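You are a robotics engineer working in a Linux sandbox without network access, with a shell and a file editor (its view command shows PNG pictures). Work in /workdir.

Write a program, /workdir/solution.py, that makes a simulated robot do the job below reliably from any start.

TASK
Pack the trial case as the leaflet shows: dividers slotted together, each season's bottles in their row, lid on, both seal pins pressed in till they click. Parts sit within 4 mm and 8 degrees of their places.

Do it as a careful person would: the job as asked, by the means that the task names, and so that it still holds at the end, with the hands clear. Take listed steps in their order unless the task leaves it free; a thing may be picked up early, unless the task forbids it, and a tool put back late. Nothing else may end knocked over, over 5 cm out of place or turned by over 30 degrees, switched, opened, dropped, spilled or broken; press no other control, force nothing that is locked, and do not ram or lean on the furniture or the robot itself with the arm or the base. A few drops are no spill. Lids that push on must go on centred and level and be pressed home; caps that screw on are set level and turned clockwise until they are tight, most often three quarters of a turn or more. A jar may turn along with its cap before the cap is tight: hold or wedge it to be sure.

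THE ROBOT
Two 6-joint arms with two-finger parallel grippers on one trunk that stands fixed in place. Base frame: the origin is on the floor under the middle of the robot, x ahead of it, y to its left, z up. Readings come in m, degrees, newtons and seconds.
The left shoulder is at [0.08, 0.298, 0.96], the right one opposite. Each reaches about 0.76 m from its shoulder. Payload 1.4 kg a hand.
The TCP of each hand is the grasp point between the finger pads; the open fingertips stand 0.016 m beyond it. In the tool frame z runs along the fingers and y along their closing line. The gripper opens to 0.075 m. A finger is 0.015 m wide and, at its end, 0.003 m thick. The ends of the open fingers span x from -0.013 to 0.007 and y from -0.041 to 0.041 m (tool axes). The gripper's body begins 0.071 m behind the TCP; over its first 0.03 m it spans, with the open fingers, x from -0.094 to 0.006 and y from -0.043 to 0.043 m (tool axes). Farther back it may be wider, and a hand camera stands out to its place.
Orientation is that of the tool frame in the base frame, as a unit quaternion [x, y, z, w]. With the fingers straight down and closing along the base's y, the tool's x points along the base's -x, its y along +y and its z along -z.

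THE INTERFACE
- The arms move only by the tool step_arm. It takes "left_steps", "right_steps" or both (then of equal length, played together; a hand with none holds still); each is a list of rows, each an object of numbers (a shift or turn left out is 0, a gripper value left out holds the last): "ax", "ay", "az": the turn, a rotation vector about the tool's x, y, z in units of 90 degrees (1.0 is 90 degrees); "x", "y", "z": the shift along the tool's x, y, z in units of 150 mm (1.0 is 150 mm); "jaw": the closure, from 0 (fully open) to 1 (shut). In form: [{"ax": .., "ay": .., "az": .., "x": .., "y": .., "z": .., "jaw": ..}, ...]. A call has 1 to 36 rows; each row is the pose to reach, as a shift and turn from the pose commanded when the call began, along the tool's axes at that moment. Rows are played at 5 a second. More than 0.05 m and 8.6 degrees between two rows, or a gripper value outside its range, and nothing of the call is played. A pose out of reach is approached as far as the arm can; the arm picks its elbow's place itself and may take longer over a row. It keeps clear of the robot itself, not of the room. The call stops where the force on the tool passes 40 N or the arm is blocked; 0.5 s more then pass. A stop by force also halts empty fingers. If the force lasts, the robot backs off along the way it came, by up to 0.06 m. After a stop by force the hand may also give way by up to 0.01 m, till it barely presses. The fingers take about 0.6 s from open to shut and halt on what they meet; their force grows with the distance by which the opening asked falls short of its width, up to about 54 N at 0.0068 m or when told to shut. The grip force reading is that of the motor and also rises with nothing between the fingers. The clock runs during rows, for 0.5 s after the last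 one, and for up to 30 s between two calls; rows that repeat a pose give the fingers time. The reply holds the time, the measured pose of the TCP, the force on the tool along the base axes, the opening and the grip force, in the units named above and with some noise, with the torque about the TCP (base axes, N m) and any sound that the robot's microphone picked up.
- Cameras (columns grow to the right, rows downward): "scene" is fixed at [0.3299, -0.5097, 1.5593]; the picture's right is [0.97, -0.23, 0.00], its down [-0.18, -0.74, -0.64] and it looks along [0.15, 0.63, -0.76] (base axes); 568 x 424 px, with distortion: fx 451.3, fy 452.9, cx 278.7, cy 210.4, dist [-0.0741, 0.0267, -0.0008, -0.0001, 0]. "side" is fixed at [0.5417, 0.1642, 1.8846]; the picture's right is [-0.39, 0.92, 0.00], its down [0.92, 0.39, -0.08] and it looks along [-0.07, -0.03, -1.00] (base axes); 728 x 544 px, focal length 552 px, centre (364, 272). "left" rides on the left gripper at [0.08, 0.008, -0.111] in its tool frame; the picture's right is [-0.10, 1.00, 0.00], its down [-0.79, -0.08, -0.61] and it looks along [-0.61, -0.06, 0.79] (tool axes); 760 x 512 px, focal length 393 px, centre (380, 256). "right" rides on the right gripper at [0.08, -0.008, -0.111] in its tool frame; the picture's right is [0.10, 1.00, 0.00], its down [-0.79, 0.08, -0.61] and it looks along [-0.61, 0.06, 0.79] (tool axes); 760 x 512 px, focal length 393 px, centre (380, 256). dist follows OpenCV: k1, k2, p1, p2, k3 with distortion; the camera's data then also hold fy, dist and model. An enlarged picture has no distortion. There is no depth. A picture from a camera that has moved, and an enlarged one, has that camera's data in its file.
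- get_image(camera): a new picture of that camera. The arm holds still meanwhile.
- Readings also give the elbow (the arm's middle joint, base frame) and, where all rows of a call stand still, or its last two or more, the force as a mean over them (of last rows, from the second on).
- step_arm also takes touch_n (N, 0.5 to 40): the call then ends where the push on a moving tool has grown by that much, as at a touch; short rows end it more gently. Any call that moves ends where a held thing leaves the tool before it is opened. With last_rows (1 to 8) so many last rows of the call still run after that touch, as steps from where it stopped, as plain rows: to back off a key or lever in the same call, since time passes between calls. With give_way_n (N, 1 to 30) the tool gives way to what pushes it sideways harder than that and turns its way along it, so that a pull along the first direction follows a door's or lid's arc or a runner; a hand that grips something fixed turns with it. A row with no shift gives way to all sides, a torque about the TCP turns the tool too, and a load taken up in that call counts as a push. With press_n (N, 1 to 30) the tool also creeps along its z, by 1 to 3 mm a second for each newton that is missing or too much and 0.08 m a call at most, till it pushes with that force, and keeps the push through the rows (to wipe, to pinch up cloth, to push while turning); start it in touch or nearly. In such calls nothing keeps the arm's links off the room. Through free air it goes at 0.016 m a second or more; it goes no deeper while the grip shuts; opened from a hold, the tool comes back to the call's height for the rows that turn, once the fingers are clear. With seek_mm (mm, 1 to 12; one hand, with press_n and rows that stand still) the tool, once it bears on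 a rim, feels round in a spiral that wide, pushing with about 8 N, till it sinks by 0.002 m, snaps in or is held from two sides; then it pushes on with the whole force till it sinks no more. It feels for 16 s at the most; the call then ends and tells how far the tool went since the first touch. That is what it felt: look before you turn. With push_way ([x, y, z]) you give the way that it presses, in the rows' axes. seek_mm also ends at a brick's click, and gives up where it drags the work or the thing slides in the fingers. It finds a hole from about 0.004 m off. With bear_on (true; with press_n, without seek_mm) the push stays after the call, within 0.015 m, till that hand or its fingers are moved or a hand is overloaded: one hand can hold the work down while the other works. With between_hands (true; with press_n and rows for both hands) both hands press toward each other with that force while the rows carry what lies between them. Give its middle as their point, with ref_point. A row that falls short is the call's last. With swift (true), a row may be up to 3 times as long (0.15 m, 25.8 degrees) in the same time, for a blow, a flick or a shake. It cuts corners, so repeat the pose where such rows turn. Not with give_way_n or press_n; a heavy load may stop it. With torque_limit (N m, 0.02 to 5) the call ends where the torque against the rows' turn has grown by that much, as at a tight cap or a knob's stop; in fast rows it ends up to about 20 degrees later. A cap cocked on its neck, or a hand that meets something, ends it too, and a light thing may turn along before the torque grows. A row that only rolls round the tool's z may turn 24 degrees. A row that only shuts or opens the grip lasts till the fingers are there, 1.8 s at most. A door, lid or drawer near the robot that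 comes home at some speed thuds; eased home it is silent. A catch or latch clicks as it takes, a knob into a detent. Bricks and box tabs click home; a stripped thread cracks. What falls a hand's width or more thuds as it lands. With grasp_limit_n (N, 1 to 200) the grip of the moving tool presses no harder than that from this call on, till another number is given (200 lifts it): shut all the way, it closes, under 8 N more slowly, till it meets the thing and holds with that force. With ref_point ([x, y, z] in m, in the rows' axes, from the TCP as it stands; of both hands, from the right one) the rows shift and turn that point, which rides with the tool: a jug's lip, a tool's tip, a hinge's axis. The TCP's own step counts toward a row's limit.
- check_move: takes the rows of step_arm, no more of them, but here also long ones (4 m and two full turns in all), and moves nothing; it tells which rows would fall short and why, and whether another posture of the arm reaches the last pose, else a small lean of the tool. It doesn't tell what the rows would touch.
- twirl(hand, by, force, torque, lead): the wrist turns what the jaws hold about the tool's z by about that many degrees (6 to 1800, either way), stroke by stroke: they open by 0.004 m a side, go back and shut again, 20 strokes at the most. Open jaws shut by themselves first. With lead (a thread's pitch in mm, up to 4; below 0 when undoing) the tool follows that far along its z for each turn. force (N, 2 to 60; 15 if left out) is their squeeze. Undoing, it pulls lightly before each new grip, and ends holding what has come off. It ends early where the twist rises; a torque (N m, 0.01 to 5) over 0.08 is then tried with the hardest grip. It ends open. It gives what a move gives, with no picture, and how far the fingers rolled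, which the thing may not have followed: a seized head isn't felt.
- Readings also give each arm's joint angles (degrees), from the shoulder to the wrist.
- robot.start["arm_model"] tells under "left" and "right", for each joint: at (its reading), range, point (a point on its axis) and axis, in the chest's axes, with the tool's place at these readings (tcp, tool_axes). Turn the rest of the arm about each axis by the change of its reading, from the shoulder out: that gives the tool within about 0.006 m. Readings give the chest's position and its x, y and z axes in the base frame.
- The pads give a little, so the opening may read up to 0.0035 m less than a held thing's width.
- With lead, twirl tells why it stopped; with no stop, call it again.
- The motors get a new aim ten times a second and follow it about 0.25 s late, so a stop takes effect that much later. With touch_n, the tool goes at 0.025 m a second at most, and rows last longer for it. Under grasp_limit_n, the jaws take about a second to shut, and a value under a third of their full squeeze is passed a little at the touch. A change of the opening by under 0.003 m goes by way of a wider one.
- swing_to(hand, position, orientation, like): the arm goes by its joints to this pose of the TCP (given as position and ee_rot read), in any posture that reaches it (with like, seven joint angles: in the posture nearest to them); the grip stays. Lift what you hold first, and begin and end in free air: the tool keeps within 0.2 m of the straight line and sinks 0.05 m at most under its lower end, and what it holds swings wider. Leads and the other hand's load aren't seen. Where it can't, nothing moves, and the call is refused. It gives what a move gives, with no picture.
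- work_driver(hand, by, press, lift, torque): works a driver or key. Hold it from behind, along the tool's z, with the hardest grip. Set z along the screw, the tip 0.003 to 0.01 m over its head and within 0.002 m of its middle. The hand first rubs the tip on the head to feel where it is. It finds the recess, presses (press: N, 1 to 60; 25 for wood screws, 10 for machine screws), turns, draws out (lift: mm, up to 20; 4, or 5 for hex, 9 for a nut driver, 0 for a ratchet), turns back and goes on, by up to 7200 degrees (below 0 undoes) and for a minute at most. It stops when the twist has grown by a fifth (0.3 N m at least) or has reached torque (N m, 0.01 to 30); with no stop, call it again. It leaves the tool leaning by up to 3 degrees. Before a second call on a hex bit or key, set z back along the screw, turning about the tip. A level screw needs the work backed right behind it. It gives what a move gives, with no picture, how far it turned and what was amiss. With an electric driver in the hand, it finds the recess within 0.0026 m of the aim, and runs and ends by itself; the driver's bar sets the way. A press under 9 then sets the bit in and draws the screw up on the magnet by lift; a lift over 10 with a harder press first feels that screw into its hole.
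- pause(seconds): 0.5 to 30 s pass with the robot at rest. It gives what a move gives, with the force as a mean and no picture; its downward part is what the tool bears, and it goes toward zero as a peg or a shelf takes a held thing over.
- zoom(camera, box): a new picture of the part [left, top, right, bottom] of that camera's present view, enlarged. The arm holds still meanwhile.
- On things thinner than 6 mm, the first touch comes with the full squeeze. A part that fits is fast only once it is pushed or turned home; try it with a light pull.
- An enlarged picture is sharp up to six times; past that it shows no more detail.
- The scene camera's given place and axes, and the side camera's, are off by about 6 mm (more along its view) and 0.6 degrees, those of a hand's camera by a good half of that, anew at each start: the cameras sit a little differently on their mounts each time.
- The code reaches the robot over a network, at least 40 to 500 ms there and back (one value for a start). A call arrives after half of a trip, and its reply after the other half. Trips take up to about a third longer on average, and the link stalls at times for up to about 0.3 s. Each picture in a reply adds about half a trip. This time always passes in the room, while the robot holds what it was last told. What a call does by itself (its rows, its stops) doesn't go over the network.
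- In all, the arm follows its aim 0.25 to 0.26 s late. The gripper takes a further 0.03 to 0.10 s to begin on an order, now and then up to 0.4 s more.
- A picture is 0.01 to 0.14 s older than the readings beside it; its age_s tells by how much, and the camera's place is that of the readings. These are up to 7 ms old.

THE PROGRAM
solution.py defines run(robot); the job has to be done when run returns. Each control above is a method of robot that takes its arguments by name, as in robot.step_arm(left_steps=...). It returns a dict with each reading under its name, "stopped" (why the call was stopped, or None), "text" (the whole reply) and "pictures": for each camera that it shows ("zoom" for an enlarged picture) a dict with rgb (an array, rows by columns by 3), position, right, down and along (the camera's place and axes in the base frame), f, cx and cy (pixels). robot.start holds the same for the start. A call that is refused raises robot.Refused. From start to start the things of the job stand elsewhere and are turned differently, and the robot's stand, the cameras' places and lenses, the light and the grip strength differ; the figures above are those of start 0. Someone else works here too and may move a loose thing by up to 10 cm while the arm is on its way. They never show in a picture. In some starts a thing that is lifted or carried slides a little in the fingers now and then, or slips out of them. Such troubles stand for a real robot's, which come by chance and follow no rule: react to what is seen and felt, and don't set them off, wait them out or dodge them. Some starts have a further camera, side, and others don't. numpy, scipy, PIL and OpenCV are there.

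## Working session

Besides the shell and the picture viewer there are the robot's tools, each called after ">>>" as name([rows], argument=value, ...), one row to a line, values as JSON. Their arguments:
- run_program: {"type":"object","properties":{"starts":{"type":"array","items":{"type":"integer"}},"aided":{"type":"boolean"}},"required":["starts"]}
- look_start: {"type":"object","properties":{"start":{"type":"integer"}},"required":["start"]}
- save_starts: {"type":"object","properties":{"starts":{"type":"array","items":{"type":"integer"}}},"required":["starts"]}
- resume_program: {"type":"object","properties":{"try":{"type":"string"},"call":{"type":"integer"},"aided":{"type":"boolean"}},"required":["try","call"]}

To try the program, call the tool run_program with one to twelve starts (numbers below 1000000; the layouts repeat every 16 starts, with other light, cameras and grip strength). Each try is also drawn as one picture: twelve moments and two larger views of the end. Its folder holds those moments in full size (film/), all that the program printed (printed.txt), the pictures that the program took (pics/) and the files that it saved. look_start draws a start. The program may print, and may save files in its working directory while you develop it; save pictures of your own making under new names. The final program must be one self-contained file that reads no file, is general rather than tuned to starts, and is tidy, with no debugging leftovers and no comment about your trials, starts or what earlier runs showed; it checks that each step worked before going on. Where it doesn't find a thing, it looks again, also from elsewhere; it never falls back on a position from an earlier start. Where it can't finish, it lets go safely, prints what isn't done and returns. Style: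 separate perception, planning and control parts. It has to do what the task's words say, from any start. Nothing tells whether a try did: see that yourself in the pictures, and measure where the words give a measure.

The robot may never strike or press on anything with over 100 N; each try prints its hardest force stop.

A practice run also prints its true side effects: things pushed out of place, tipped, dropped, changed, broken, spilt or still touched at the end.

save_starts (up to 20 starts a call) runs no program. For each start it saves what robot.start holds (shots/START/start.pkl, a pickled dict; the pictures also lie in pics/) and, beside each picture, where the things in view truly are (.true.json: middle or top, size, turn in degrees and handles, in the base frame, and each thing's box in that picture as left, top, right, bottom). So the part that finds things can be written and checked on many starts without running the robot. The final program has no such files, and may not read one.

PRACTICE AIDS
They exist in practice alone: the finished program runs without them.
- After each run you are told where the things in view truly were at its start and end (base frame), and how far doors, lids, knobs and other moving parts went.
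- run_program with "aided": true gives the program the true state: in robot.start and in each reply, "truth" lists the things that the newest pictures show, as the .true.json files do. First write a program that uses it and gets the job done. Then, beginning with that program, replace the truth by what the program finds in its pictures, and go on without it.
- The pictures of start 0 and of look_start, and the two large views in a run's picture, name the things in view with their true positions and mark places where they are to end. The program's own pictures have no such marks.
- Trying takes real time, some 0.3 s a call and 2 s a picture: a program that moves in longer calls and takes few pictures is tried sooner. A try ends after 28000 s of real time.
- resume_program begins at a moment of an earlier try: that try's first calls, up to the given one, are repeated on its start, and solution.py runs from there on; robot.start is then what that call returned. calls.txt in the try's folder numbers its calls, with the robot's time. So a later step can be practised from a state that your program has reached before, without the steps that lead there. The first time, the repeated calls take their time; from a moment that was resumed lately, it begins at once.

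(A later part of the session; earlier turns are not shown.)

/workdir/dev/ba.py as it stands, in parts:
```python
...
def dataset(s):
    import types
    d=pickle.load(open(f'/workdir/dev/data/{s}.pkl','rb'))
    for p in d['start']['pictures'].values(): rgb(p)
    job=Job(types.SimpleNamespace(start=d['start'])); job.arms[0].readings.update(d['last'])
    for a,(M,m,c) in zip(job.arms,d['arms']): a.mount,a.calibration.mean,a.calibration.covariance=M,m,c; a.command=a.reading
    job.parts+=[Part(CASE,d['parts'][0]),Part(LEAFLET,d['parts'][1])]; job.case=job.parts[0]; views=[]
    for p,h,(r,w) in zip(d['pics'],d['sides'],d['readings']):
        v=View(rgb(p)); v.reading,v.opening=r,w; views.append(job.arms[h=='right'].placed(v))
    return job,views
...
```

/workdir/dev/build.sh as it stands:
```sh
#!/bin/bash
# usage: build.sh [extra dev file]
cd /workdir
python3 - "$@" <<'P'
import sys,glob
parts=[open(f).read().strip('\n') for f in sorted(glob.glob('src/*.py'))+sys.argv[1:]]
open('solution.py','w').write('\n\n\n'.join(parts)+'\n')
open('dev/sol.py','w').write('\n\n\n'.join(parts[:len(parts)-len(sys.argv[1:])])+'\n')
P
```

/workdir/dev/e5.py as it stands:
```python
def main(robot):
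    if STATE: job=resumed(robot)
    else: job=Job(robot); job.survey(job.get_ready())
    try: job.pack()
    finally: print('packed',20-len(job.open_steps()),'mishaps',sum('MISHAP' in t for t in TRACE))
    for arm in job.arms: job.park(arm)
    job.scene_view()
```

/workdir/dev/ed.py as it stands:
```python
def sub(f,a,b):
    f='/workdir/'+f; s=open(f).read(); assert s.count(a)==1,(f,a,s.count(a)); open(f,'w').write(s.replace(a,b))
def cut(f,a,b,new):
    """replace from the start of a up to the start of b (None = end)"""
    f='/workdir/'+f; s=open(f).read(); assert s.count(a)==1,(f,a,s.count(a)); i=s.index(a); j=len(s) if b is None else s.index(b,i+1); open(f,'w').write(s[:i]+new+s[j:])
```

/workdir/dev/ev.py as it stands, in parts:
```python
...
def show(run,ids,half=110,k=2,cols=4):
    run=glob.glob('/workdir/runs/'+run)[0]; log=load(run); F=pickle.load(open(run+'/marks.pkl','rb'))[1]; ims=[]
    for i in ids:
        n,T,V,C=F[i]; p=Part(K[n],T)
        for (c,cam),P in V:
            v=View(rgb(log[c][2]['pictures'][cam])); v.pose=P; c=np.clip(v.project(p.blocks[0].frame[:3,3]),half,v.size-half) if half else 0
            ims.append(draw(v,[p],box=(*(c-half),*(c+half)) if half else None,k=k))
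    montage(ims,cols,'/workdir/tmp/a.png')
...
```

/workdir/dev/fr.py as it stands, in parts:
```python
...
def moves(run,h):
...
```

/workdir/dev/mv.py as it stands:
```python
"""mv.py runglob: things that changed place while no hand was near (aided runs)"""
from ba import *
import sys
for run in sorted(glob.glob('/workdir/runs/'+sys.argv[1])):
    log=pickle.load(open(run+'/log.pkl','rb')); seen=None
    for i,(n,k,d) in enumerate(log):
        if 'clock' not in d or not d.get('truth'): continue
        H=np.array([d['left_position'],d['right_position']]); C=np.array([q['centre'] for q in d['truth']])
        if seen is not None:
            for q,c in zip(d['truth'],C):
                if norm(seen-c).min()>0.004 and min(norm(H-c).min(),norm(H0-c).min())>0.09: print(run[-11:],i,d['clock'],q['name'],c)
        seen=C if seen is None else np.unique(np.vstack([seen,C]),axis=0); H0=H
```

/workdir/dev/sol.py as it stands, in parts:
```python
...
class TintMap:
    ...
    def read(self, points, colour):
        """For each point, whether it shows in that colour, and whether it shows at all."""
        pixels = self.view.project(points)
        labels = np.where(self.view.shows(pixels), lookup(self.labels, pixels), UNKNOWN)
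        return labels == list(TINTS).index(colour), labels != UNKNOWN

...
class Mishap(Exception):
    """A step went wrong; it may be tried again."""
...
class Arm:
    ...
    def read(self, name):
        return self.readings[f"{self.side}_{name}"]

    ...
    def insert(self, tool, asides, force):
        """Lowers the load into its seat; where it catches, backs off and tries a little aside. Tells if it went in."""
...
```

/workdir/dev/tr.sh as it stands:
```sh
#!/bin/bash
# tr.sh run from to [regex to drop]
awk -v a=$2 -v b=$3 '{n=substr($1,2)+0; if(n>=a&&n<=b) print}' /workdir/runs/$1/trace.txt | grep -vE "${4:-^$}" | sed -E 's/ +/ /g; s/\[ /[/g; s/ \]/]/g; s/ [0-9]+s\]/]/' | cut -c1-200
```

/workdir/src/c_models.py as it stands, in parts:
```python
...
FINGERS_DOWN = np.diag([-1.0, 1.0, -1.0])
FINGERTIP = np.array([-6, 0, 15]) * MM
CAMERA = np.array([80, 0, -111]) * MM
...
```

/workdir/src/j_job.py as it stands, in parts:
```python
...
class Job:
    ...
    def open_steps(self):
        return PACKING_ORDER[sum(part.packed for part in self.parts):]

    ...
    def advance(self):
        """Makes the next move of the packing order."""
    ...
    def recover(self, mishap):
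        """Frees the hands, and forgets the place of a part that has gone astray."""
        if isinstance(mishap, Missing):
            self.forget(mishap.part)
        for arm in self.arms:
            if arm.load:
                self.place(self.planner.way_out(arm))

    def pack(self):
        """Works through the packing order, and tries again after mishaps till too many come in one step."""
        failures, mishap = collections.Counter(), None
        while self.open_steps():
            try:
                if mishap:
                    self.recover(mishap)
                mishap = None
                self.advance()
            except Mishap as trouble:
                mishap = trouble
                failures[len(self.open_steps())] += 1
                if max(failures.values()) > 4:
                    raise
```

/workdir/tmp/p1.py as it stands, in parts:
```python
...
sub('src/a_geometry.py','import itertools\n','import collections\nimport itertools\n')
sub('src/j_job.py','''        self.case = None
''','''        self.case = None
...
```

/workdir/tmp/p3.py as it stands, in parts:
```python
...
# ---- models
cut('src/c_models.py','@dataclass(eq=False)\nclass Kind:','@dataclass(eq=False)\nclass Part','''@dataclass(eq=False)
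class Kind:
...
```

```bash
cd /workdir && python3 - <<'E'
import sys; sys.path.insert(0,'/workdir/dev')
from ed import *
sub('src/c_models.py','FINGERTIP = np.array([-6,','FINGERTIP = np.array([6,')
cut('src/j_job.py','        """Works through the packing order',None,'''        """Works through the packing order, and tries again after mishaps till a step has taken too many moves."""
        tries, mishap = collections.Counter(), None
        while self.open_steps():
            tries[len(self.open_steps())] += 1
            if max(tries.values()) > 10:
                raise mishap or Mishap("the moves lead nowhere")
            try:
                if mishap:
                    self.recover(mishap)
                mishap = None
                self.advance()
            except Mishap as trouble:
                mishap = trouble
''')
E
dev/build.sh dev/rec.py dev/e5.py; cat > dev/sum.sh <<'E'
#!/bin/bash
for d in /workdir/runs/$1; do echo "== $(basename $d) $(grep -c 'LOWER [4-9]\.\|LOWER [1-9][0-9]' $d/trace.txt) catches, $(grep -c 'SIGHT.*NO$' $d/trace.txt) no-sights, $(grep -c 'SOUND.*snap' $d/trace.txt) snaps"; grep -E "MISHAP|STOP|SLID|SOUND|Error" $d/trace.txt | grep -v "SOUND snap\|held thing left" | sed -E 's/ +/ /g; s/ [0-9]+s\]/]/' | cut -c1-130; done
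E
chmod +x dev/sum.sh
```

```text
(no output)
```

>>> run_program(starts=[14,5,9,15,10,3], aided=true)

```text
start 14: the program ran to its end; ended at 1705 s after 763 calls; force stops 0; side effects: none; picture: runs/014_start14/film.png
truly, at the start (base frame, m): long divider middle [0.493, 0.49, 0.774], turned -90.0 degrees; long divider middle [0.529, 0.49, 0.774], turned -90.0 degrees; short divider middle [0.385, 0.49, 0.774], turned -90.0 degrees; short divider middle [0.421, 0.49, 0.774], turned -90.0 degrees; short divider middle [0.457, 0.49, 0.774], turned -90.0 degrees; spring feed bottle middle [0.477, -0.357, 0.789], turned 108.0 degrees; spring feed bottle middle [0.489, -0.002, 0.789], turned -140.0 degrees; spring feed bottle middle [0.378, 0.381, 0.789], turned 65.0 degrees; summer feed bottle middle [0.499, -0.165, 0.789], turned 168.0 degrees; summer feed bottle middle [0.402, -0.23, 0.789], turned -157.0 degrees; summer feed bottle middle [0.662, -0.154, 0.789], turned 78.0 degrees; autumn feed bottle middle [0.485, -0.077, 0.789], turned 43.0 degrees; autumn feed bottle middle [0.576, -0.276, 0.789], turned -108.0 degrees; autumn feed bottle middle [0.374, 0.049, 0.789], turned 131.0 degrees; winter feed bottle middle [0.637, 0.006, 0.789], turned -53.0 degrees; winter feed bottle middle [0.371, -0.061, 0.789], turned -99.0 degrees
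truly, at the end (base frame, m): long divider middle [0.554, 0.201, 0.772], turned 90.0 degrees; long divider middle [0.508, 0.201, 0.772], turned 90.0 degrees; short divider middle [0.531, 0.154, 0.772], turned 180.0 degrees; short divider middle [0.532, 0.201, 0.772], turned -180.0 degrees; short divider middle [0.532, 0.247, 0.772], turned 180.0 degrees; spring feed bottle middle [0.487, 0.27, 0.793], turned -177.0 degrees; spring feed bottle middle [0.533, 0.269, 0.793], turned -124.0 degrees; spring feed bottle middle [0.578, 0.268, 0.793], turned 50.0 degrees; summer feed bottle middle [0.533, 0.224, 0.793], turned -87.0 degrees; summer feed bottle middle [0.578, 0.223, 0.793], turned -67.0 degrees; summer feed bottle middle [0.486, 0.225, 0.793], turned 108.0 degrees; autumn feed bottle middle [0.533, 0.178, 0.793], turned 133.0 degrees; autumn feed bottle middle [0.485, 0.177, 0.793], turned -63.0 degrees; autumn feed bottle middle [0.578, 0.176, 0.793], turned 176.0 degrees; winter feed bottle middle [0.485, 0.131, 0.793], turned -37.0 degrees; winter feed bottle middle [0.578, 0.131, 0.793], turned -54.0 degrees
packed 17 mishaps 1
<run_path>.Mishap: the moves lead nowhere

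start 5: the program ran to its end; ended at 2892 s after 1844 calls; force stops 0; side effects: trial seal1 is still touched; picture: runs/014_start5/film.png
truly, at the start (base frame, m): long divider middle [0.493, 0.44, 0.774], turned -90.0 degrees; long divider middle [0.529, 0.44, 0.774], turned -90.0 degrees; short divider middle [0.385, 0.44, 0.774], turned -90.0 degrees; short divider middle [0.421, 0.44, 0.774], turned -90.0 degrees; short divider middle [0.457, 0.44, 0.774], turned -90.0 degrees; spring feed bottle middle [0.639, -0.04, 0.789], turned 86.0 degrees; spring feed bottle middle [0.395, -0.045, 0.789], turned 79.0 degrees; spring feed bottle middle [0.396, 0.029, 0.789], turned -174.0 degrees; summer feed bottle middle [0.521, -0.023, 0.789], turned 87.0 degrees; summer feed bottle middle [0.384, 0.307, 0.789], turned -132.0 degrees; summer feed bottle middle [0.55, -0.099, 0.789], turned -25.0 degrees; autumn feed bottle middle [0.403, -0.285, 0.789], turned -25.0 degrees; autumn feed bottle middle [0.445, -0.124, 0.789], turned -53.0 degrees; autumn feed bottle middle [0.558, -0.192, 0.789], turned -122.0 degrees; winter feed bottle middle [0.701, 0.111, 0.789], turned 56.0 degrees; winter feed bottle middle [0.454, -0.363, 0.789], turned 6.0 degrees
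truly, at the end (base frame, m): long divider middle [0.554, 0.15, 0.772], turned 90.0 degrees; long divider middle [0.508, 0.15, 0.772], turned 90.0 degrees; short divider middle [0.531, 0.103, 0.772], turned 180.0 degrees; short divider middle [0.531, 0.15, 0.772], turned -180.0 degrees; short divider middle [0.531, 0.195, 0.772], turned -180.0 degrees; spring feed bottle middle [0.486, 0.22, 0.793], turned 116.0 degrees; spring feed bottle middle [0.533, 0.218, 0.793], turned 124.0 degrees; spring feed bottle middle [0.578, 0.218, 0.793], turned -158.0 degrees; summer feed bottle middle [0.533, 0.173, 0.793], turned 163.0 degrees; summer feed bottle middle [0.578, 0.171, 0.793], turned -131.0 degrees; summer feed bottle middle [0.487, 0.173, 0.793], turned -10.0 degrees; autumn feed bottle middle [0.486, 0.128, 0.793], turned 20.0 degrees; autumn feed bottle middle [0.578, 0.126, 0.793], turned -9.0 degrees; autumn feed bottle middle [0.533, 0.128, 0.793], turned -77.0 degrees; winter feed bottle middle [0.576, 0.08, 0.793], turned 70.0 degrees; winter feed bottle middle [0.533, 0.081, 0.793], turned 67.0 degrees
packed 19 mishaps 11
<run_path>.Mishap: the pin doesn't go in

start 9: the program ran to its end; ended at 2011 s after 1388 calls; force stops 0; side effects: none; picture: runs/014_start9/film.png
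truly, at the start (base frame, m): long divider middle [0.493, 0.44, 0.774], turned -90.0 degrees; long divider middle [0.529, 0.44, 0.774], turned -90.0 degrees; short divider middle [0.385, 0.44, 0.774], turned -90.0 degrees; short divider middle [0.421, 0.44, 0.774], turned -90.0 degrees; short divider middle [0.457, 0.44, 0.774], turned -90.0 degrees; spring feed bottle middle [0.674, 0.156, 0.789], turned 92.0 degrees; spring feed bottle middle [0.41, -0.047, 0.789], turned -94.0 degrees; spring feed bottle middle [0.385, 0.032, 0.789], turned -97.0 degrees; summer feed bottle middle [0.617, -0.332, 0.789], turned 168.0 degrees; summer feed bottle middle [0.575, -0.099, 0.789], turned -162.0 degrees; summer feed bottle middle [0.371, -0.119, 0.789], turned 177.0 degrees; autumn feed bottle middle [0.491, -0.037, 0.789], turned -131.0 degrees; autumn feed bottle middle [0.554, -0.168, 0.789], turned -96.0 degrees; autumn feed bottle middle [0.701, -0.16, 0.789], turned 84.0 degrees; winter feed bottle middle [0.493, -0.268, 0.789], turned 29.0 degrees; winter feed bottle middle [0.376, -0.345, 0.789], turned -124.0 degrees
truly, at the end (base frame, m): long divider middle [0.553, 0.15, 0.772], turned 90.0 degrees; long divider middle [0.507, 0.15, 0.772], turned 90.0 degrees; short divider middle [0.53, 0.104, 0.772], turned 180.0 degrees; short divider middle [0.53, 0.15, 0.772], turned 180.0 degrees; short divider middle [0.53, 0.196, 0.772], turned 180.0 degrees; spring feed bottle middle [0.531, 0.219, 0.793], turned 91.0 degrees; spring feed bottle middle [0.485, 0.219, 0.793], turned -64.0 degrees; spring feed bottle middle [0.576, 0.219, 0.793], turned -67.0 degrees; summer feed bottle middle [0.532, 0.175, 0.793], turned -147.0 degrees; summer feed bottle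 middle [0.486, 0.175, 0.793], turned -118.0 degrees; summer feed bottle middle [0.577, 0.172, 0.793], turned -123.0 degrees; autumn feed bottle middle [0.577, 0.126, 0.793], turned -87.0 degrees; autumn feed bottle middle [0.532, 0.128, 0.793], turned -66.0 degrees; autumn feed bottle middle [0.486, 0.128, 0.793], turned 114.0 degrees; winter feed bottle middle [0.53, 0.082, 0.793], turned 73.0 degrees; winter feed bottle middle [0.485, 0.083, 0.793], turned -65.0 degrees
packed 20 mishaps 5

start 15: the program ran to its end; ended at 1627 s after 879 calls; force stops 0; side effects: none; picture: runs/014_start15/film.png
truly, at the start (base frame, m): long divider middle [0.493, 0.44, 0.774], turned -90.0 degrees; long divider middle [0.529, 0.44, 0.774], turned -90.0 degrees; short divider middle [0.385, 0.44, 0.774], turned -90.0 degrees; short divider middle [0.421, 0.44, 0.774], turned -90.0 degrees; short divider middle [0.457, 0.44, 0.774], turned -90.0 degrees; spring feed bottle middle [0.427, -0.263, 0.789], turned 126.0 degrees; spring feed bottle middle [0.528, -0.186, 0.789], turned -76.0 degrees; spring feed bottle middle [0.718, -0.13, 0.789], turned -68.0 degrees; summer feed bottle middle [0.638, -0.215, 0.789], turned -82.0 degrees; summer feed bottle middle [0.708, 0.013, 0.789], turned 49.0 degrees; summer feed bottle middle [0.357, -0.381, 0.789], turned -30.0 degrees; autumn feed bottle middle [0.373, 0.015, 0.789], turned -129.0 degrees; autumn feed bottle middle [0.453, -0.379, 0.789], turned 139.0 degrees; autumn feed bottle middle [0.698, 0.164, 0.789], turned -91.0 degrees; winter feed bottle middle [0.643, -0.34, 0.789], turned -142.0 degrees; winter feed bottle middle [0.367, -0.084, 0.789], turned 158.0 degrees
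truly, at the end (base frame, m): long divider middle [0.554, 0.15, 0.772], turned 90.0 degrees; long divider middle [0.508, 0.15, 0.772], turned 90.0 degrees; short divider middle [0.53, 0.104, 0.772], turned 180.0 degrees; short divider middle [0.53, 0.15, 0.772], turned 180.0 degrees; short divider middle [0.53, 0.196, 0.772], turned -180.0 degrees; spring feed bottle middle [0.577, 0.218, 0.793], turned 171.0 degrees; spring feed bottle middle [0.531, 0.218, 0.793], turned -17.0 degrees; spring feed bottle middle [0.483, 0.218, 0.793], turned -38.0 degrees; summer feed bottle middle [0.532, 0.175, 0.793], turned -52.0 degrees; summer feed bottle middle [0.485, 0.173, 0.793], turned 20.0 degrees; summer feed bottle middle [0.578, 0.171, 0.793], turned 60.0 degrees; autumn feed bottle middle [0.577, 0.127, 0.793], turned -84.0 degrees; autumn feed bottle middle [0.532, 0.128, 0.793], turned -161.0 degrees; autumn feed bottle middle [0.485, 0.128, 0.793], turned -92.0 degrees; winter feed bottle middle [0.486, 0.083, 0.793], turned -97.0 degrees; winter feed bottle middle [0.577, 0.081, 0.793], turned -157.0 degrees
packed 17 mishaps 1
<run_path>.Mishap: the moves lead nowhere

start 10: the program ran to its end; ended at 1234 s after 594 calls; force stops 0; side effects: none; picture: runs/014_start10/film.png
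truly, at the start (base frame, m): long divider middle [0.443, 0.49, 0.774], turned -90.0 degrees; long divider middle [0.479, 0.49, 0.774], turned -90.0 degrees; short divider middle [0.335, 0.49, 0.774], turned -90.0 degrees; short divider middle [0.371, 0.49, 0.774], turned -90.0 degrees; short divider middle [0.407, 0.49, 0.774], turned -90.0 degrees; spring feed bottle middle [0.444, -0.002, 0.789], turned -73.0 degrees; spring feed bottle middle [0.417, -0.219, 0.789], turned -124.0 degrees; spring feed bottle middle [0.561, 0.005, 0.789], turned 79.0 degrees; summer feed bottle middle [0.449, -0.143, 0.789], turned -43.0 degrees; summer feed bottle middle [0.29, 0.23, 0.789], turned -69.0 degrees; summer feed bottle middle [0.607, -0.071, 0.789], turned -104.0 degrees; autumn feed bottle middle [0.342, -0.228, 0.789], turned 106.0 degrees; autumn feed bottle middle [0.584, -0.253, 0.789], turned 1.0 degrees; autumn feed bottle middle [0.602, 0.181, 0.789], turned 74.0 degrees; winter feed bottle middle [0.353, -0.076, 0.789], turned -109.0 degrees; winter feed bottle middle [0.321, 0.046, 0.789], turned -135.0 degrees
truly, at the end (base frame, m): long divider middle [0.504, 0.2, 0.772], turned 90.0 degrees; long divider middle [0.458, 0.2, 0.772], turned 90.0 degrees; short divider middle [0.481, 0.154, 0.772], turned 180.0 degrees; short divider middle [0.481, 0.2, 0.772], turned 180.0 degrees; short divider middle [0.481, 0.246, 0.772], turned 180.0 degrees; spring feed bottle middle [0.528, 0.268, 0.793], turned -44.0 degrees; spring feed bottle middle [0.437, 0.268, 0.793], turned -94.0 degrees; spring feed bottle middle [0.483, 0.268, 0.793], turned 95.0 degrees; summer feed bottle middle [0.483, 0.222, 0.793], turned 62.0 degrees; summer feed bottle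 middle [0.527, 0.223, 0.793], turned -84.0 degrees; summer feed bottle middle [0.436, 0.225, 0.793], turned -74.0 degrees; autumn feed bottle middle [0.482, 0.175, 0.793], turned 91.0 degrees; autumn feed bottle middle [0.436, 0.179, 0.793], turned 61.0 degrees; autumn feed bottle middle [0.527, 0.177, 0.793], turned 14.0 degrees; winter feed bottle middle [0.482, 0.13, 0.793], turned -109.0 degrees; winter feed bottle middle [0.528, 0.13, 0.793], turned -150.0 degrees
packed 20 mishaps 1

start 3: the program ran to its end; ended at 1211 s after 588 calls; force stops 0; side effects: none; picture: runs/014_start3/film.png
truly, at the start (base frame, m): long divider middle [0.443, 0.44, 0.774], turned -90.0 degrees; long divider middle [0.479, 0.44, 0.774], turned -90.0 degrees; short divider middle [0.335, 0.44, 0.774], turned -90.0 degrees; short divider middle [0.371, 0.44, 0.774], turned -90.0 degrees; short divider middle [0.407, 0.44, 0.774], turned -90.0 degrees; spring feed bottle middle [0.6, -0.2, 0.789], turned 170.0 degrees; spring feed bottle middle [0.393, -0.183, 0.789], turned -64.0 degrees; spring feed bottle middle [0.49, -0.178, 0.789], turned 179.0 degrees; summer feed bottle middle [0.28, -0.255, 0.789], turned -155.0 degrees; summer feed bottle middle [0.356, -0.271, 0.789], turned 86.0 degrees; summer feed bottle middle [0.378, -0.053, 0.789], turned -120.0 degrees; autumn feed bottle middle [0.291, 0.109, 0.789], turned 160.0 degrees; autumn feed bottle middle [0.468, -0.065, 0.789], turned -53.0 degrees; autumn feed bottle middle [0.618, 0.157, 0.789], turned -170.0 degrees; winter feed bottle middle [0.301, 0.026, 0.789], turned 89.0 degrees; winter feed bottle middle [0.603, -0.003, 0.789], turned -150.0 degrees
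truly, at the end (base frame, m): long divider middle [0.504, 0.15, 0.772], turned 90.0 degrees; long divider middle [0.458, 0.15, 0.772], turned 90.0 degrees; short divider middle [0.481, 0.104, 0.772], turned -180.0 degrees; short divider middle [0.481, 0.15, 0.772], turned 180.0 degrees; short divider middle [0.481, 0.196, 0.772], turned -180.0 degrees; spring feed bottle middle [0.435, 0.221, 0.793], turned -145.0 degrees; spring feed bottle middle [0.528, 0.218, 0.793], turned -19.0 degrees; spring feed bottle middle [0.483, 0.218, 0.793], turned -166.0 degrees; summer feed bottle middle [0.483, 0.173, 0.793], turned -35.0 degrees; summer feed bottle middle [0.435, 0.175, 0.793], turned 102.0 degrees; summer feed bottle middle [0.527, 0.172, 0.793], turned -134.0 degrees; autumn feed bottle middle [0.527, 0.126, 0.793], turned 145.0 degrees; autumn feed bottle middle [0.482, 0.125, 0.793], turned -68.0 degrees; autumn feed bottle middle [0.437, 0.126, 0.793], turned 145.0 degrees; winter feed bottle middle [0.528, 0.081, 0.793], turned 89.0 degrees; winter feed bottle middle [0.436, 0.083, 0.793], turned -135.0 degrees
packed 20 mishaps 0
```

```bash
cd /workdir && cp -r src bak/src_0400 && dev/sum.sh '014*' | awk '!/SLID/ || n++<8' ; cd dev; python3 mv.py '014*' | head; cd ..; grep -h "outline lid" runs/014_start1[45]/trace.txt | sed -E 's/ +/ /g' | cut -c1-75,100-
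```

```text
== 014_start10 0 catches, 1 no-sights, 2 snaps
[467] MISHAP the lid left the fingers
== 014_start14 10 catches, 0 no-sights, 0 snaps
[491] SLIDE h20 t66 [136.7 409.6 64.7]
[493] SLID [-86.9 -23.3 0. ] [ 71.7 381.8 70.2]
[524] SLIDE h20 t68 [134.7 410.1 63.8]
[526] SLID [-86.9 -23.3 0. ] [ 70.5 382.3 71.1]
[555] SLIDE h20 t67 [135.4 411.3 65.1]
[557] SLID [-86.9 -23.3 0. ] [ 71. 381.7 70.8]
[582] SLIDE h20 t61 [135.2 410.7 66.4]
[584] SLID [-86.9 -23.3 0. ] [ 42.2 376.9 37.5]
[763] MISHAP the moves lead nowhere
== 014_start15 11 catches, 0 no-sights, 0 snaps
[879] MISHAP the moves lead nowhere
== 014_start3 4 catches, 0 no-sights, 2 snaps
== 014_start5 119 catches, 1 no-sights, 1 snaps
[561] MISHAP the pin doesn't show in the fingers
[751] MISHAP the pin doesn't go in
[873] MISHAP the pin doesn't go in
[981] MISHAP the pin doesn't go in
[1107] MISHAP the pin doesn't go in
[1232] MISHAP the pin doesn't go in
[1358] MISHAP the pin doesn't go in
[1479] MISHAP the pin doesn't go in
[1603] MISHAP the pin doesn't go in
[1716] MISHAP the pin doesn't go in
[1844] MISHAP the pin doesn't go in
== 014_start9 49 catches, 4 no-sights, 2 snaps
[678] MISHAP the pin doesn't go in
[884] MISHAP the pin doesn't go in
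[997] MISHAP the pin doesn't go in
[1131] MISHAP the pin doesn't go in
[1243] MISHAP the pin doesn't go in
[52 116s] outline lid [764. 565.4 740. ] [ 0. 0. 22.7] [0. 0. 0. 0. 0. 0.] 
[514 1057s] outline lid [763.1 565. 740. ] [ 0. 0. 22.9] [0. 0. 0. 0. 0. 0.
[546 1136s] outline lid [763.7 565. 740. ] [ 0. 0. 22.6] [0. 0. 0. 0. 0. 0.
[577 1213s] outline lid [763.9 565.3 740. ] [ 0. 0. 22.5] [ 0. -0. 0. 0. 0.
[604 1286s] outline lid [763.7 565.3 740. ] [ 0. 0. 22.5] [ 0. -0. 0. 0. 0.
[632 1358s] outline lid [764.2 565.6 740. ] [ 0. 0. 22.3] [0. 0. 0. 0. 0. 0
[662 1435s] outline lid [764.4 565.4 740. ] [ 0. 0. 22.3] [-0. -0. 0. 0. 0.
[693 1516s] outline lid [764.4 565.2 740. ] [ 0. 0. 22.2] [0. 0. 0. 0. 0. 0
[720 1587s] outline lid [763.7 565. 740. ] [ 0. 0. 22.3] [0. 0. 0. 0. 0. 0.
[751 1665s] outline lid [764. 565.5 740. ] [ 0. 0. 22.2] [0. 0. 0. 0. 0. 0.
[52 99s] outline lid [789.1 502.1 740. ] [ 0. 0. 86.8] [0. 0.1 0. 0. 0. 0. 
[628 1072s] outline lid [788.6 499.6 740. ] [ 0. 0. 85.7] [-0.1 -0.3 0. 0. 
[658 1137s] outline lid [788.5 499.3 740. ] [ 0. 0. 85.5] [-0.1 -0.3 0. 0. 
[689 1203s] outline lid [789.5 501.9 740. ] [ 0. 0. 86.7] [-0. -0.1 0. 0. 0
[720 1270s] outline lid [789.3 499.5 740. ] [ 0. 0. 85.7] [-0. -0.2 0. 0. 0
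[750 1335s] outline lid [790.1 500.9 740. ] [ 0. 0. 86.4] [-0.1 -0.4 0. 0. 
[777 1397s] outline lid [790.3 500.3 740. ] [ 0. 0. 85.9] [-0. 0. 0. 0. 0. 
[808 1464s] outline lid [790.7 501.1 740. ] [ 0. 0. 86.1] [-0. -0.1 0. 0. 0
[838 1528s] outline lid [790.8 500.8 740. ] [ 0. 0. 85.9] [0. 0. 0. 0. 0. 0
[868 1594s] outline lid [791.4 502.9 740. ] [ 0. 0. 86.9] [0. 0. 0. 0. 0. 0
```

```bash
cd /workdir && dev/tr.sh 014_start14 577 584 "cam |outline|colour"; grep -E "SLID" runs/014_start15/trace.txt | head -4;  dev/tr.sh 014_start5 540 690 "cam |outline|go |MARK| fit |fingers" | cut -c1-120 | awk '/LOWER/{printf "L%s/%s ", $3,$5; next} {print}'; echo; dev/tr.sh 014_start9 560 1400 "cam |outline|go |MARK| fit |fingers" | cut -c1-120 | awk '/LOWER/{printf "L%d/%d ", $3,$5; next} {print}' | head -60
```

```text
[579] go lower left miss [-0.2 0.8 1.6 0.1 -0.1 0.1] lag [0.9 1.5 4.3] F [0.6 -0.2 1.1] 
[580] go lower left miss [-0.7 -0.4 -0.1 -0. 0. -0.] lag [0.2 1.1 4.3] F [0.1 -0.1 1.4] 
[581] go lower left miss [0.1 -0. -0.5 0. 0. -0.] lag [0.3 1. 3.8] F [-1.7 -0.9 0.9] 
[582] go lower left miss [2.8 1.1 6.6 0.5 -0.8 -0.1] lag [3.3 2.1 10.4] F [-8.1 -3.7 3.5] 
[582] LOWER 6.23 push 3.5
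[582] SLIDE h20 t61 [135.2 410.7 66.4]
[584] SLID [-86.9 -23.3 0.] [42.2 376.9 37.5]
[605 1027s] SLIDE h10 t63 [157.3 311.5  66.1]
[607 1032s] SLID [-90.   0.   0.] [ 60.3 308.6  44.6]
[636 1098s] SLIDE h10 t61 [156.6 310.8  66.3]
[638 1103s] SLID [-90.   0.   0.] [ 50.6 304.7  33. ]
L0.09/3.0 [550] SIGHT place lid [-0.2 -2.3 52.4 -0.8 -0.2 -179.9]
[550] PICK pin orange left 2.8 [-162.8 -60.7 0.] h75 t0 -> [0. 122.1 45.9] h90 t0 
[553] SIGHT grasp pin [-164.7 -60.5 1.1 0. -0. -0.2]
[561] SIGHT measure_hold pin NO
[566] SIGHT measure_hold pin [-149.9 -27.4 36.5 -0.6 2.2 -164.9]
L1.63/5.1 [578] SIGHT measure_hold pin [-151. -26.7 8.5 -0.3 0.8 -164.9]
[583] SIGHT place pin [-151.5 -27.5 8.2 -0.6 0.5 -164.9]
[583] PICK pin orange left 1.8 [-151.5 -27.5 8.2] h-75 t-0 -> [0. 122.1 45.9] h90 t0 
[585] SIGHT grasp pin [-150.2 -28.1 8.2 -0.5 0.5 -165.]
[595] SIGHT measure_hold pin [2.4 122.4 78.5 0.5 -0.7 -0.4]
L4.86/3.3 L4.22/4.2 [609] SIGHT measure_hold pin [1. 121.9 50.2 0.1 -0.5 -0.1]
[614] SIGHT place pin [1. 122.2 52. 0.2 -0.8 -0.3]
[614] PICK pin orange left 1.71 [1. 122.2 52.] h90 t0 -> [0. 122.1 45.9] h90 t0 
[616] SIGHT grasp pin [1. 121.9 52.8 0.2 -0.8 -0.3]
[620] press [1.7 120.5 88.4] 2.6 [-1.7 0.3 2.6]
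[621] press [1.6 121. 86.8] 8.5 [1.4 -0.4 8.5]
[622] press [1.3 121.4 85.8] 10.5 [-1.3 0.2 10.5]
[623] SOUND snap
[623] press [1.4 120.9 81.2] 12.4 [-3.3 0.6 12.4]
[627] SIGHT seal pin [1.5 121.7 48.1 0.9 0.5 -0.2]
[627] PICK pin orange right 2.29 [-70.5 -369.6 0.] h15 t40 -> [0. -122. 45.9] h60 t40 
[629] SIGHT grasp pin [-66.8 -366.8 -2.2 -0.1 -0. -0.2]
[640] SIGHT measure_hold pin [1.8 -125.2 79.5 -7.9 1.4 -30.5]
L7.63/3.1 L4.59/4.1 [661] SIGHT measure_hold pin [-0.6 -120.8 68.9 -0.9 0.6 -29.7]
L3.22/4.7 [675] SIGHT measure_hold pin [2.7 -115.7 48.8 -4.2 0.9 -29.1]
[678] SIGHT measure_hold pin [1.8 -121.2 72.5 0.3 -0.9 -30.1]
L7.08/5.1 
[560] SIGHT place bottle [0.4 -67.7 4.1 0.9 -0.7 -45.1]
[560] PICK bottle blue right 1.25 [-154.1 -492.3 0.] h-15 t40 -> [-46. -69. 4.2] h45 t40 
[562] SIGHT grasp bottle [-154. -493.4 -1.6 -0.4 -0.1 0.3]
[573] SIGHT measure_hold bottle [-47.1 -68.9 115.1 0. -0.5 -45.1]
L0/2 [585] SIGHT place bottle [-44.6 -67.2 4.9 0.9 -0.5 -44.9]
[585] PICK lid None left 5.32 [233.3 368.7 0.] h12 t65 -> [0. 0. 53.8] h-90 t65 
[587] SIGHT grasp lid [233.3 368.9 -3.8 0.3 0.1 87.7]
[597] SIGHT measure_hold lid [3.4 4. 116.8 0.8 2.2 -178.7]
L0/2 [610] SIGHT place lid [-0.6 -0.9 52.5 -0.5 -0.1 -179.9]
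[610] PICK pin orange left 1.34 [-114.2 139.7 0.] h30 t10 -> [0. 122. 45.9] h90 t10 
[612] SIGHT grasp pin [-112.9 140.3 -1.3 -0.1 0.1 0.4]
[621] SIGHT measure_hold pin [0.5 123. 75.9 1. -0.2 -0.2]
L2/4 [631] SIGHT measure_hold pin NO
[634] SIGHT measure_hold pin [-0.2 123.3 70.5 -0.2 0.2 -0.2]
L3/4 [643] SIGHT measure_hold pin NO
[646] SIGHT measure_hold pin [-0.3 122. 69.6 -0.3 0.3 0.2]
L2/4 [657] SIGHT measure_hold pin NO
[660] SIGHT measure_hold pin [-0.8 120.7 70.8 -0.6 0.4 0.]
L4/7 L2/5 [677] SIGHT measure_hold pin [1.7 146.3 79.1 23.3 -0.7 0.]
[683] SIGHT measure_hold pin [-156.2 -90.5 44.9 -24.4 0.1 -0.2]
L2/5 [701] SIGHT measure_hold pin NO
[704] SIGHT measure_hold pin [-155.4 -26.5 29.6 -0.6 0.7 -1.9]
L2/3 [721] SIGHT measure_hold pin [-150.1 -26.9 7.9 4. 0.3 -2.8]
[726] SIGHT place pin [-151.8 -27.2 8. 3.7 -0.2 -2.8]
[726] PICK pin orange left 1.8 [-151.8 -27.2 8.] h-78 t1 -> [0. 122. 45.9] h90 t5 
[729] SIGHT grasp pin [-151.6 -28.2 6. 3.6 -0.2 -2.9]
[737] SIGHT measure_hold pin [-1.8 123. 74.9 3.4 -0.2 -0.]
L3/3 [746] SIGHT measure_hold pin [1.1 121.3 49.5 0.4 -1.2 -0.1]
[751] SIGHT place pin [0.7 121.5 51.7 0.3 -3.1 -0.2]
[751] PICK pin orange left 1.69 [0.7 121.5 51.7] h90 t0 -> [0. 122. 45.9] h90 t0 
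[753] SIGHT grasp pin [0.4 120.9 53.1 0.3 -3.3 -0.3]
[758] press [-1.1 119.5 88.4] 4.7 [2.3 -0.7 4.7]
[759] press [-1.2 119.8 86.3] 7.6 [1.4 0.3 7.6]
[760] press [-1.5 119.7 84.5] 9.9 [-1.1 -0.2 9.9]
[761] SOUND snap
[761] press [-1.8 119.2 80.6] 12.0 [-1. 0.8 12.]
[765] SIGHT seal pin [0.9 120.1 48.5 0. -2.5 -0.1]
[765] PICK pin orange left 8.17 [-145.7 146.2 8.4] h-87 t5 -> [-159.8 -162.3 8.4] h-45 t5 ASIDE
[768] SIGHT grasp pin [-146.9 144.8 7.2 67.1 70.7 -67.1]
[776] SIGHT measure_hold pin [-161.9 -162.3 37.1 -41.9 101.3 -100.6]
L0/4 [786] SIGHT measure_hold pin [-161. -163.4 11.1 -42.5 102.6 -99.2]
[791] SIGHT place pin [-160.4 -162.6 11. -42.4 102.3 -99.1]
[791] PICK pin orange right 5.07 [-160.4 -162.6 11.] h-45 t-42 -> [-0. -122. 45.9] h30 t50 
[794] SIGHT grasp pin [-160.2 -160.9 11.1 -42.9 101.9 -98.7]
[807] SIGHT measure_hold pin [6.8 -117.5 78.6 -5.5 3.9 -60.]
L3/5 [824] SIGHT measure_hold pin [9.9 -115.2 52.3 6.4 -3.5 -59.6]
[827] SIGHT measure_hold pin [-5.2 -124.9 68. -5.1 2.3 -59.6]
L1/4 [845] SIGHT measure_hold pin [11.6 -113.8 53.8 13. -6. -59.7]
[848] SIGHT measure_hold pin [-6.4 -126.9 68.1 -5.2 2.5 -60.1]
L1/5 [864] SIGHT measure_hold pin [6.9 -116.7 51.3 6.4 -2.9 -59.4]
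[867] SIGHT measure_hold pin [-3.3 -124.7 68.4 -1.4 0.9 -60.3]
L1/2 [883] SIGHT measure_hold pin [5.2 -117. 51.6 6.2 -3.2 -60.4]
[889] SIGHT measure_hold pin [-148.9 -28.3 34.3 1.1 0.2 -0.5]
L10/3 L9/4 [908] SIGHT measure_hold pin [-151.3 -24.2 30.7 2.6 0.4 -0.3]
L9/4 L9/4 L10/3 L10/4 [939] SIGHT measure_hold pin [-150.3 -28.3 28.9 -0.6 0.3 -0.2]
L8/5 L8/5 L7/5 [967] SIGHT measure_hold pin [-150.2 -29.6 29.7 -0.2 0.7 -0.3]
L6/6 L6/6 L6/6 [1002] SIGHT measure_hold pin [-147.9 -25.6 36.5 -0.5 0.2 -45.3]
L8/4 L9/3 [1020] SIGHT measure_hold pin [-151.2 -30.1 30.1 -3.3 1.8 -45.1]
L8/3 L8/3 L7/5 L7/6 [1063] SIGHT measure_hold pin [-149.4 -30.2 28.9 -0.6 -0.2 -45.5]
L8/4 L8/5 L8/8 [1095] SIGHT measure_hold pin [-150.6 -29.8 28.9 -0.8 -0. -45.3]
```

```bash
cd /workdir && grep colour runs/014_start5/trace.txt | sed -E 's/ +/ /g; s/(green|yellow|red|blue)\[[^]]*\] //g'; dev/tr.sh 014_start5 639 678 "cam |MARK" | sed 's/go //; s/right //'| cut -c1-130; cd dev; cat >> ev.py <<'E'
def showcalls(run,a,b,kind='',**k):
    tr=open(glob.glob('/workdir/runs/'+run)[0]+'/trace.txt').read()
    ids=[int(m[2]) for m in re.finditer(r'\[(\d+) \d+s\] fit (\d+) locate '+kind,tr) if a<=int(m[1])<=b]; print(ids); show(run,ids,**k)
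E
python3 - <<'E'
from ev import *
showcalls('014_start5',628,678,half=70,k=2.5,cols=4)
import shutil; shutil.copy('/workdir/tmp/a.png','/workdir/tmp/b.png')
showcalls('014_start9',620,634,half=70,k=2.5,cols=4)
a,b=cv2.imread('/workdir/tmp/a.png'),cv2.imread('/workdir/tmp/b.png'); cv2.imwrite('/workdir/tmp/a.png',np.vstack([b[:700],a[:350]]))
E
```

```text
[52 116s] colour orange[-163 -61 0] orange[ -70 -370 0]
[640] fit 117 locate pin [-6.3 -0.9 0.7 0.4 6.8 -0.1] sup 0.91 n 52 at [2.7 -123.1 78.7 -6.7 1.3 -30.3]
[640] fit 118 locate pin [0.4 -0.4 -2.2 0.2 1.2 0.] sup 0.63 n 14 at [1.9 -125.4 79.9 -7.9 1.4 -30.5]
[640] SIGHT measure_hold pin [1.8 -125.2 79.5 -7.9 1.4 -30.5]
[641] settle miss [-1.5 1.2 -4.4 -0.2 0.2 0.2] lag [-0.7 -0.6 -1.1] F [8.4 4.5 -1.4] 
[642] settle miss [-0.9 -0.6 -1.8 -0.3 0.4 0.1] lag [-1.7 -1.1 -2.9] F [1.4 1.6 -0.6] 
[643] settle miss [1.7 1.3 5.4 0.3 -0.6 0.1] lag [0.1 0.3 2.5] F [0.7 0.4 -0.3] 
[644] settle miss [-0.5 -0.4 0.6 0.1 -0.3 0.] lag [-0.4 -0. 3.] F [-2.8 -1.5 0.4] 
[645] lower miss [-0.2 -0. -0.8 -0.1 0.2 0.] lag [-0.6 -0. 2.2] F [-0.7 -0.6 0.2] 
[646] lower miss [1.4 0.5 1.9 0.2 -0.2 0.] lag [0.7 0.5 4.1] F [-1.6 -1.5 1.6] 
[647] lower miss [1.4 0.4 4.3 0.1 -0.1 -0.] lag [2.1 0.9 8.5] F [-0.8 -0.9 3.1] 
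[647] LOWER 7.63 push 3.1
[649] settle miss [1. -0. 0.7 0.3 -0.5 0.1] lag [1.2 -0.3 -2.5] F [2.7 1.5 -0.5] 
[650] settle miss [-1.9 -1.2 -1.1 -0.4 0.5 -0.1] lag [-0.8 -1.5 -3.6] F [0.5 0. -0.4] 
[651] settle miss [-0.6 -1. 0.4 -0.2 0.4 -0.] lag [-1.5 -2.5 -3.1] F [-0.1 0.2 -0.7] 
[652] settle miss [0.1 0.7 0.9 0.1 -0.3 0.] lag [-1.4 -1.8 -2.3] F [-0.5 -1. -0.3] 
[653] lower miss [1.8 1. 5.5 0.3 -0.6 0.] lag [0.5 -0.7 3.1] F [-1.4 -0.1 0.8] 
[654] lower miss [0.5 1.5 1.5 0.2 -0. 0.] lag [0.9 0.8 4.6] F [0.1 0.2 0.5] 
[655] lower miss [0.8 0.4 3.4 0.1 -0.2 0.] lag [1.7 1.2 8.] F [0.4 -1.4 2.2] 
[656] lower miss [0.7 0.3 3.5 0.2 -0.2 -0.1] lag [2.4 1.6 11.5] F [-1.5 -1.2 3.] 
[657] lower miss [0.8 0.1 2.3 0.2 -0.1 0.1] lag [3.2 1.7 13.7] F [-3.4 -1.9 4.1] 
[657] LOWER 4.59 push 4.1
[661] fit 119 locate pin [-0.6 1.2 2.4 -0.2 0.5 -0.1] sup 0.91 n 53 at [-0.7 -120.7 68.9 -0.9 0.6 -29.7]
[661] fit 120 locate pin [0.7 -0.1 -1.3 0. 0.8 -0.] sup 0.47 n 27 at [-1.4 -122.5 69.1 -1.8 0.7 -29.7]
[661] SIGHT measure_hold pin [-0.6 -120.8 68.9 -0.9 0.6 -29.7]
[662] settle miss [-1.3 0.4 -0. -0.3 -0.1 0.1] lag [-1.7 -0.3 -2.7] F [-1.3 -0.3 -0.8] 
[663] settle miss [2. 1.4 7.5 0.8 -0.9 -0.2] lag [0.3 1.1 4.7] F [-0.3 0.4 0.3] 
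[664] settle miss [-0.9 0. -2.4 -0. 0.2 0.2] lag [-0.7 1.2 2.3] F [-2.4 -0.6 0.5] 
[665] settle miss [-0. -0.7 -2.4 -0.2 0.2 -0.2] lag [-0.7 0.5 -0.] F [0.7 0.2 0.4] 
[666] settle miss [-0.3 -0.2 -2.4 -0.2 0.2 -0.1] lag [-1.1 0.3 -2.4] F [1. 1.4 -0.3] 
[667] lower miss [0.4 0.4 4.7 0.3 -0.3 0.2] lag [-0.6 0.8 2.3] F [-1.6 -1.6 1.] 
[668] lower miss [1.5 0.3 1.5 0.1 -0.2 -0.2] lag [0.8 1.2 3.8] F [0.1 0.5 1.1] 
[669] lower miss [0.6 0.3 0.8 0.2 -0.2 0.1] lag [1.5 1.6 4.6] F [0.1 0.7 1.4] 
[670] lower miss [0.8 0.6 4.3 0.2 -0.2 0.] lag [2.3 2.3 8.9] F [-0.4 0.5 2.2] 
[671] lower miss [0.3 2.3 2.4 0.5 -0.1 0.3] lag [2.6 4.6 11.3] F [-0.3 0.8 3.7] 
[672] lower miss [0.5 1.7 4.6 0.4 -0.1 0.1] lag [3.1 6.3 16.] F [-2. -0.4 4.7] 
[672] LOWER 3.22 push 4.7
[675] fit 121 locate pin [-3.7 0.5 4.9 0. 5.9 -0.2] sup 0.86 n 38 at [2.7 -115.5 48.7 -4.2 0.9 -29.1]
[675] fit 122 locate pin [0. 0. 0. 0. 0. 0.] sup 0.00 n 0 at [2.7 -115.7 48.8 -4.2 0.9 -29.1]
[675] SIGHT measure_hold pin [2.7 -115.7 48.8 -4.2 0.9 -29.1]
[678] fit 123 locate pin [-0.7 0.4 1.7 0.1 -0.8 -0.3] sup 0.90 n 56 at [1.8 -121.1 72.5 0.3 -0.9 -30.1]
[678] fit 124 locate pin [-0.3 -0.3 -0.8 0. 0.2 0.1] sup 0.22 n 55 at [1.7 -121.8 73.1 0.1 -0.8 -30.2]
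[678] SIGHT measure_hold pin [1.8 -121.2 72.5 0.3 -0.9 -30.1]
[116, 117, 118, 119, 120, 121, 122, 123, 124]
[103, 104, 105, 106, 107, 108, 109, 110]
```

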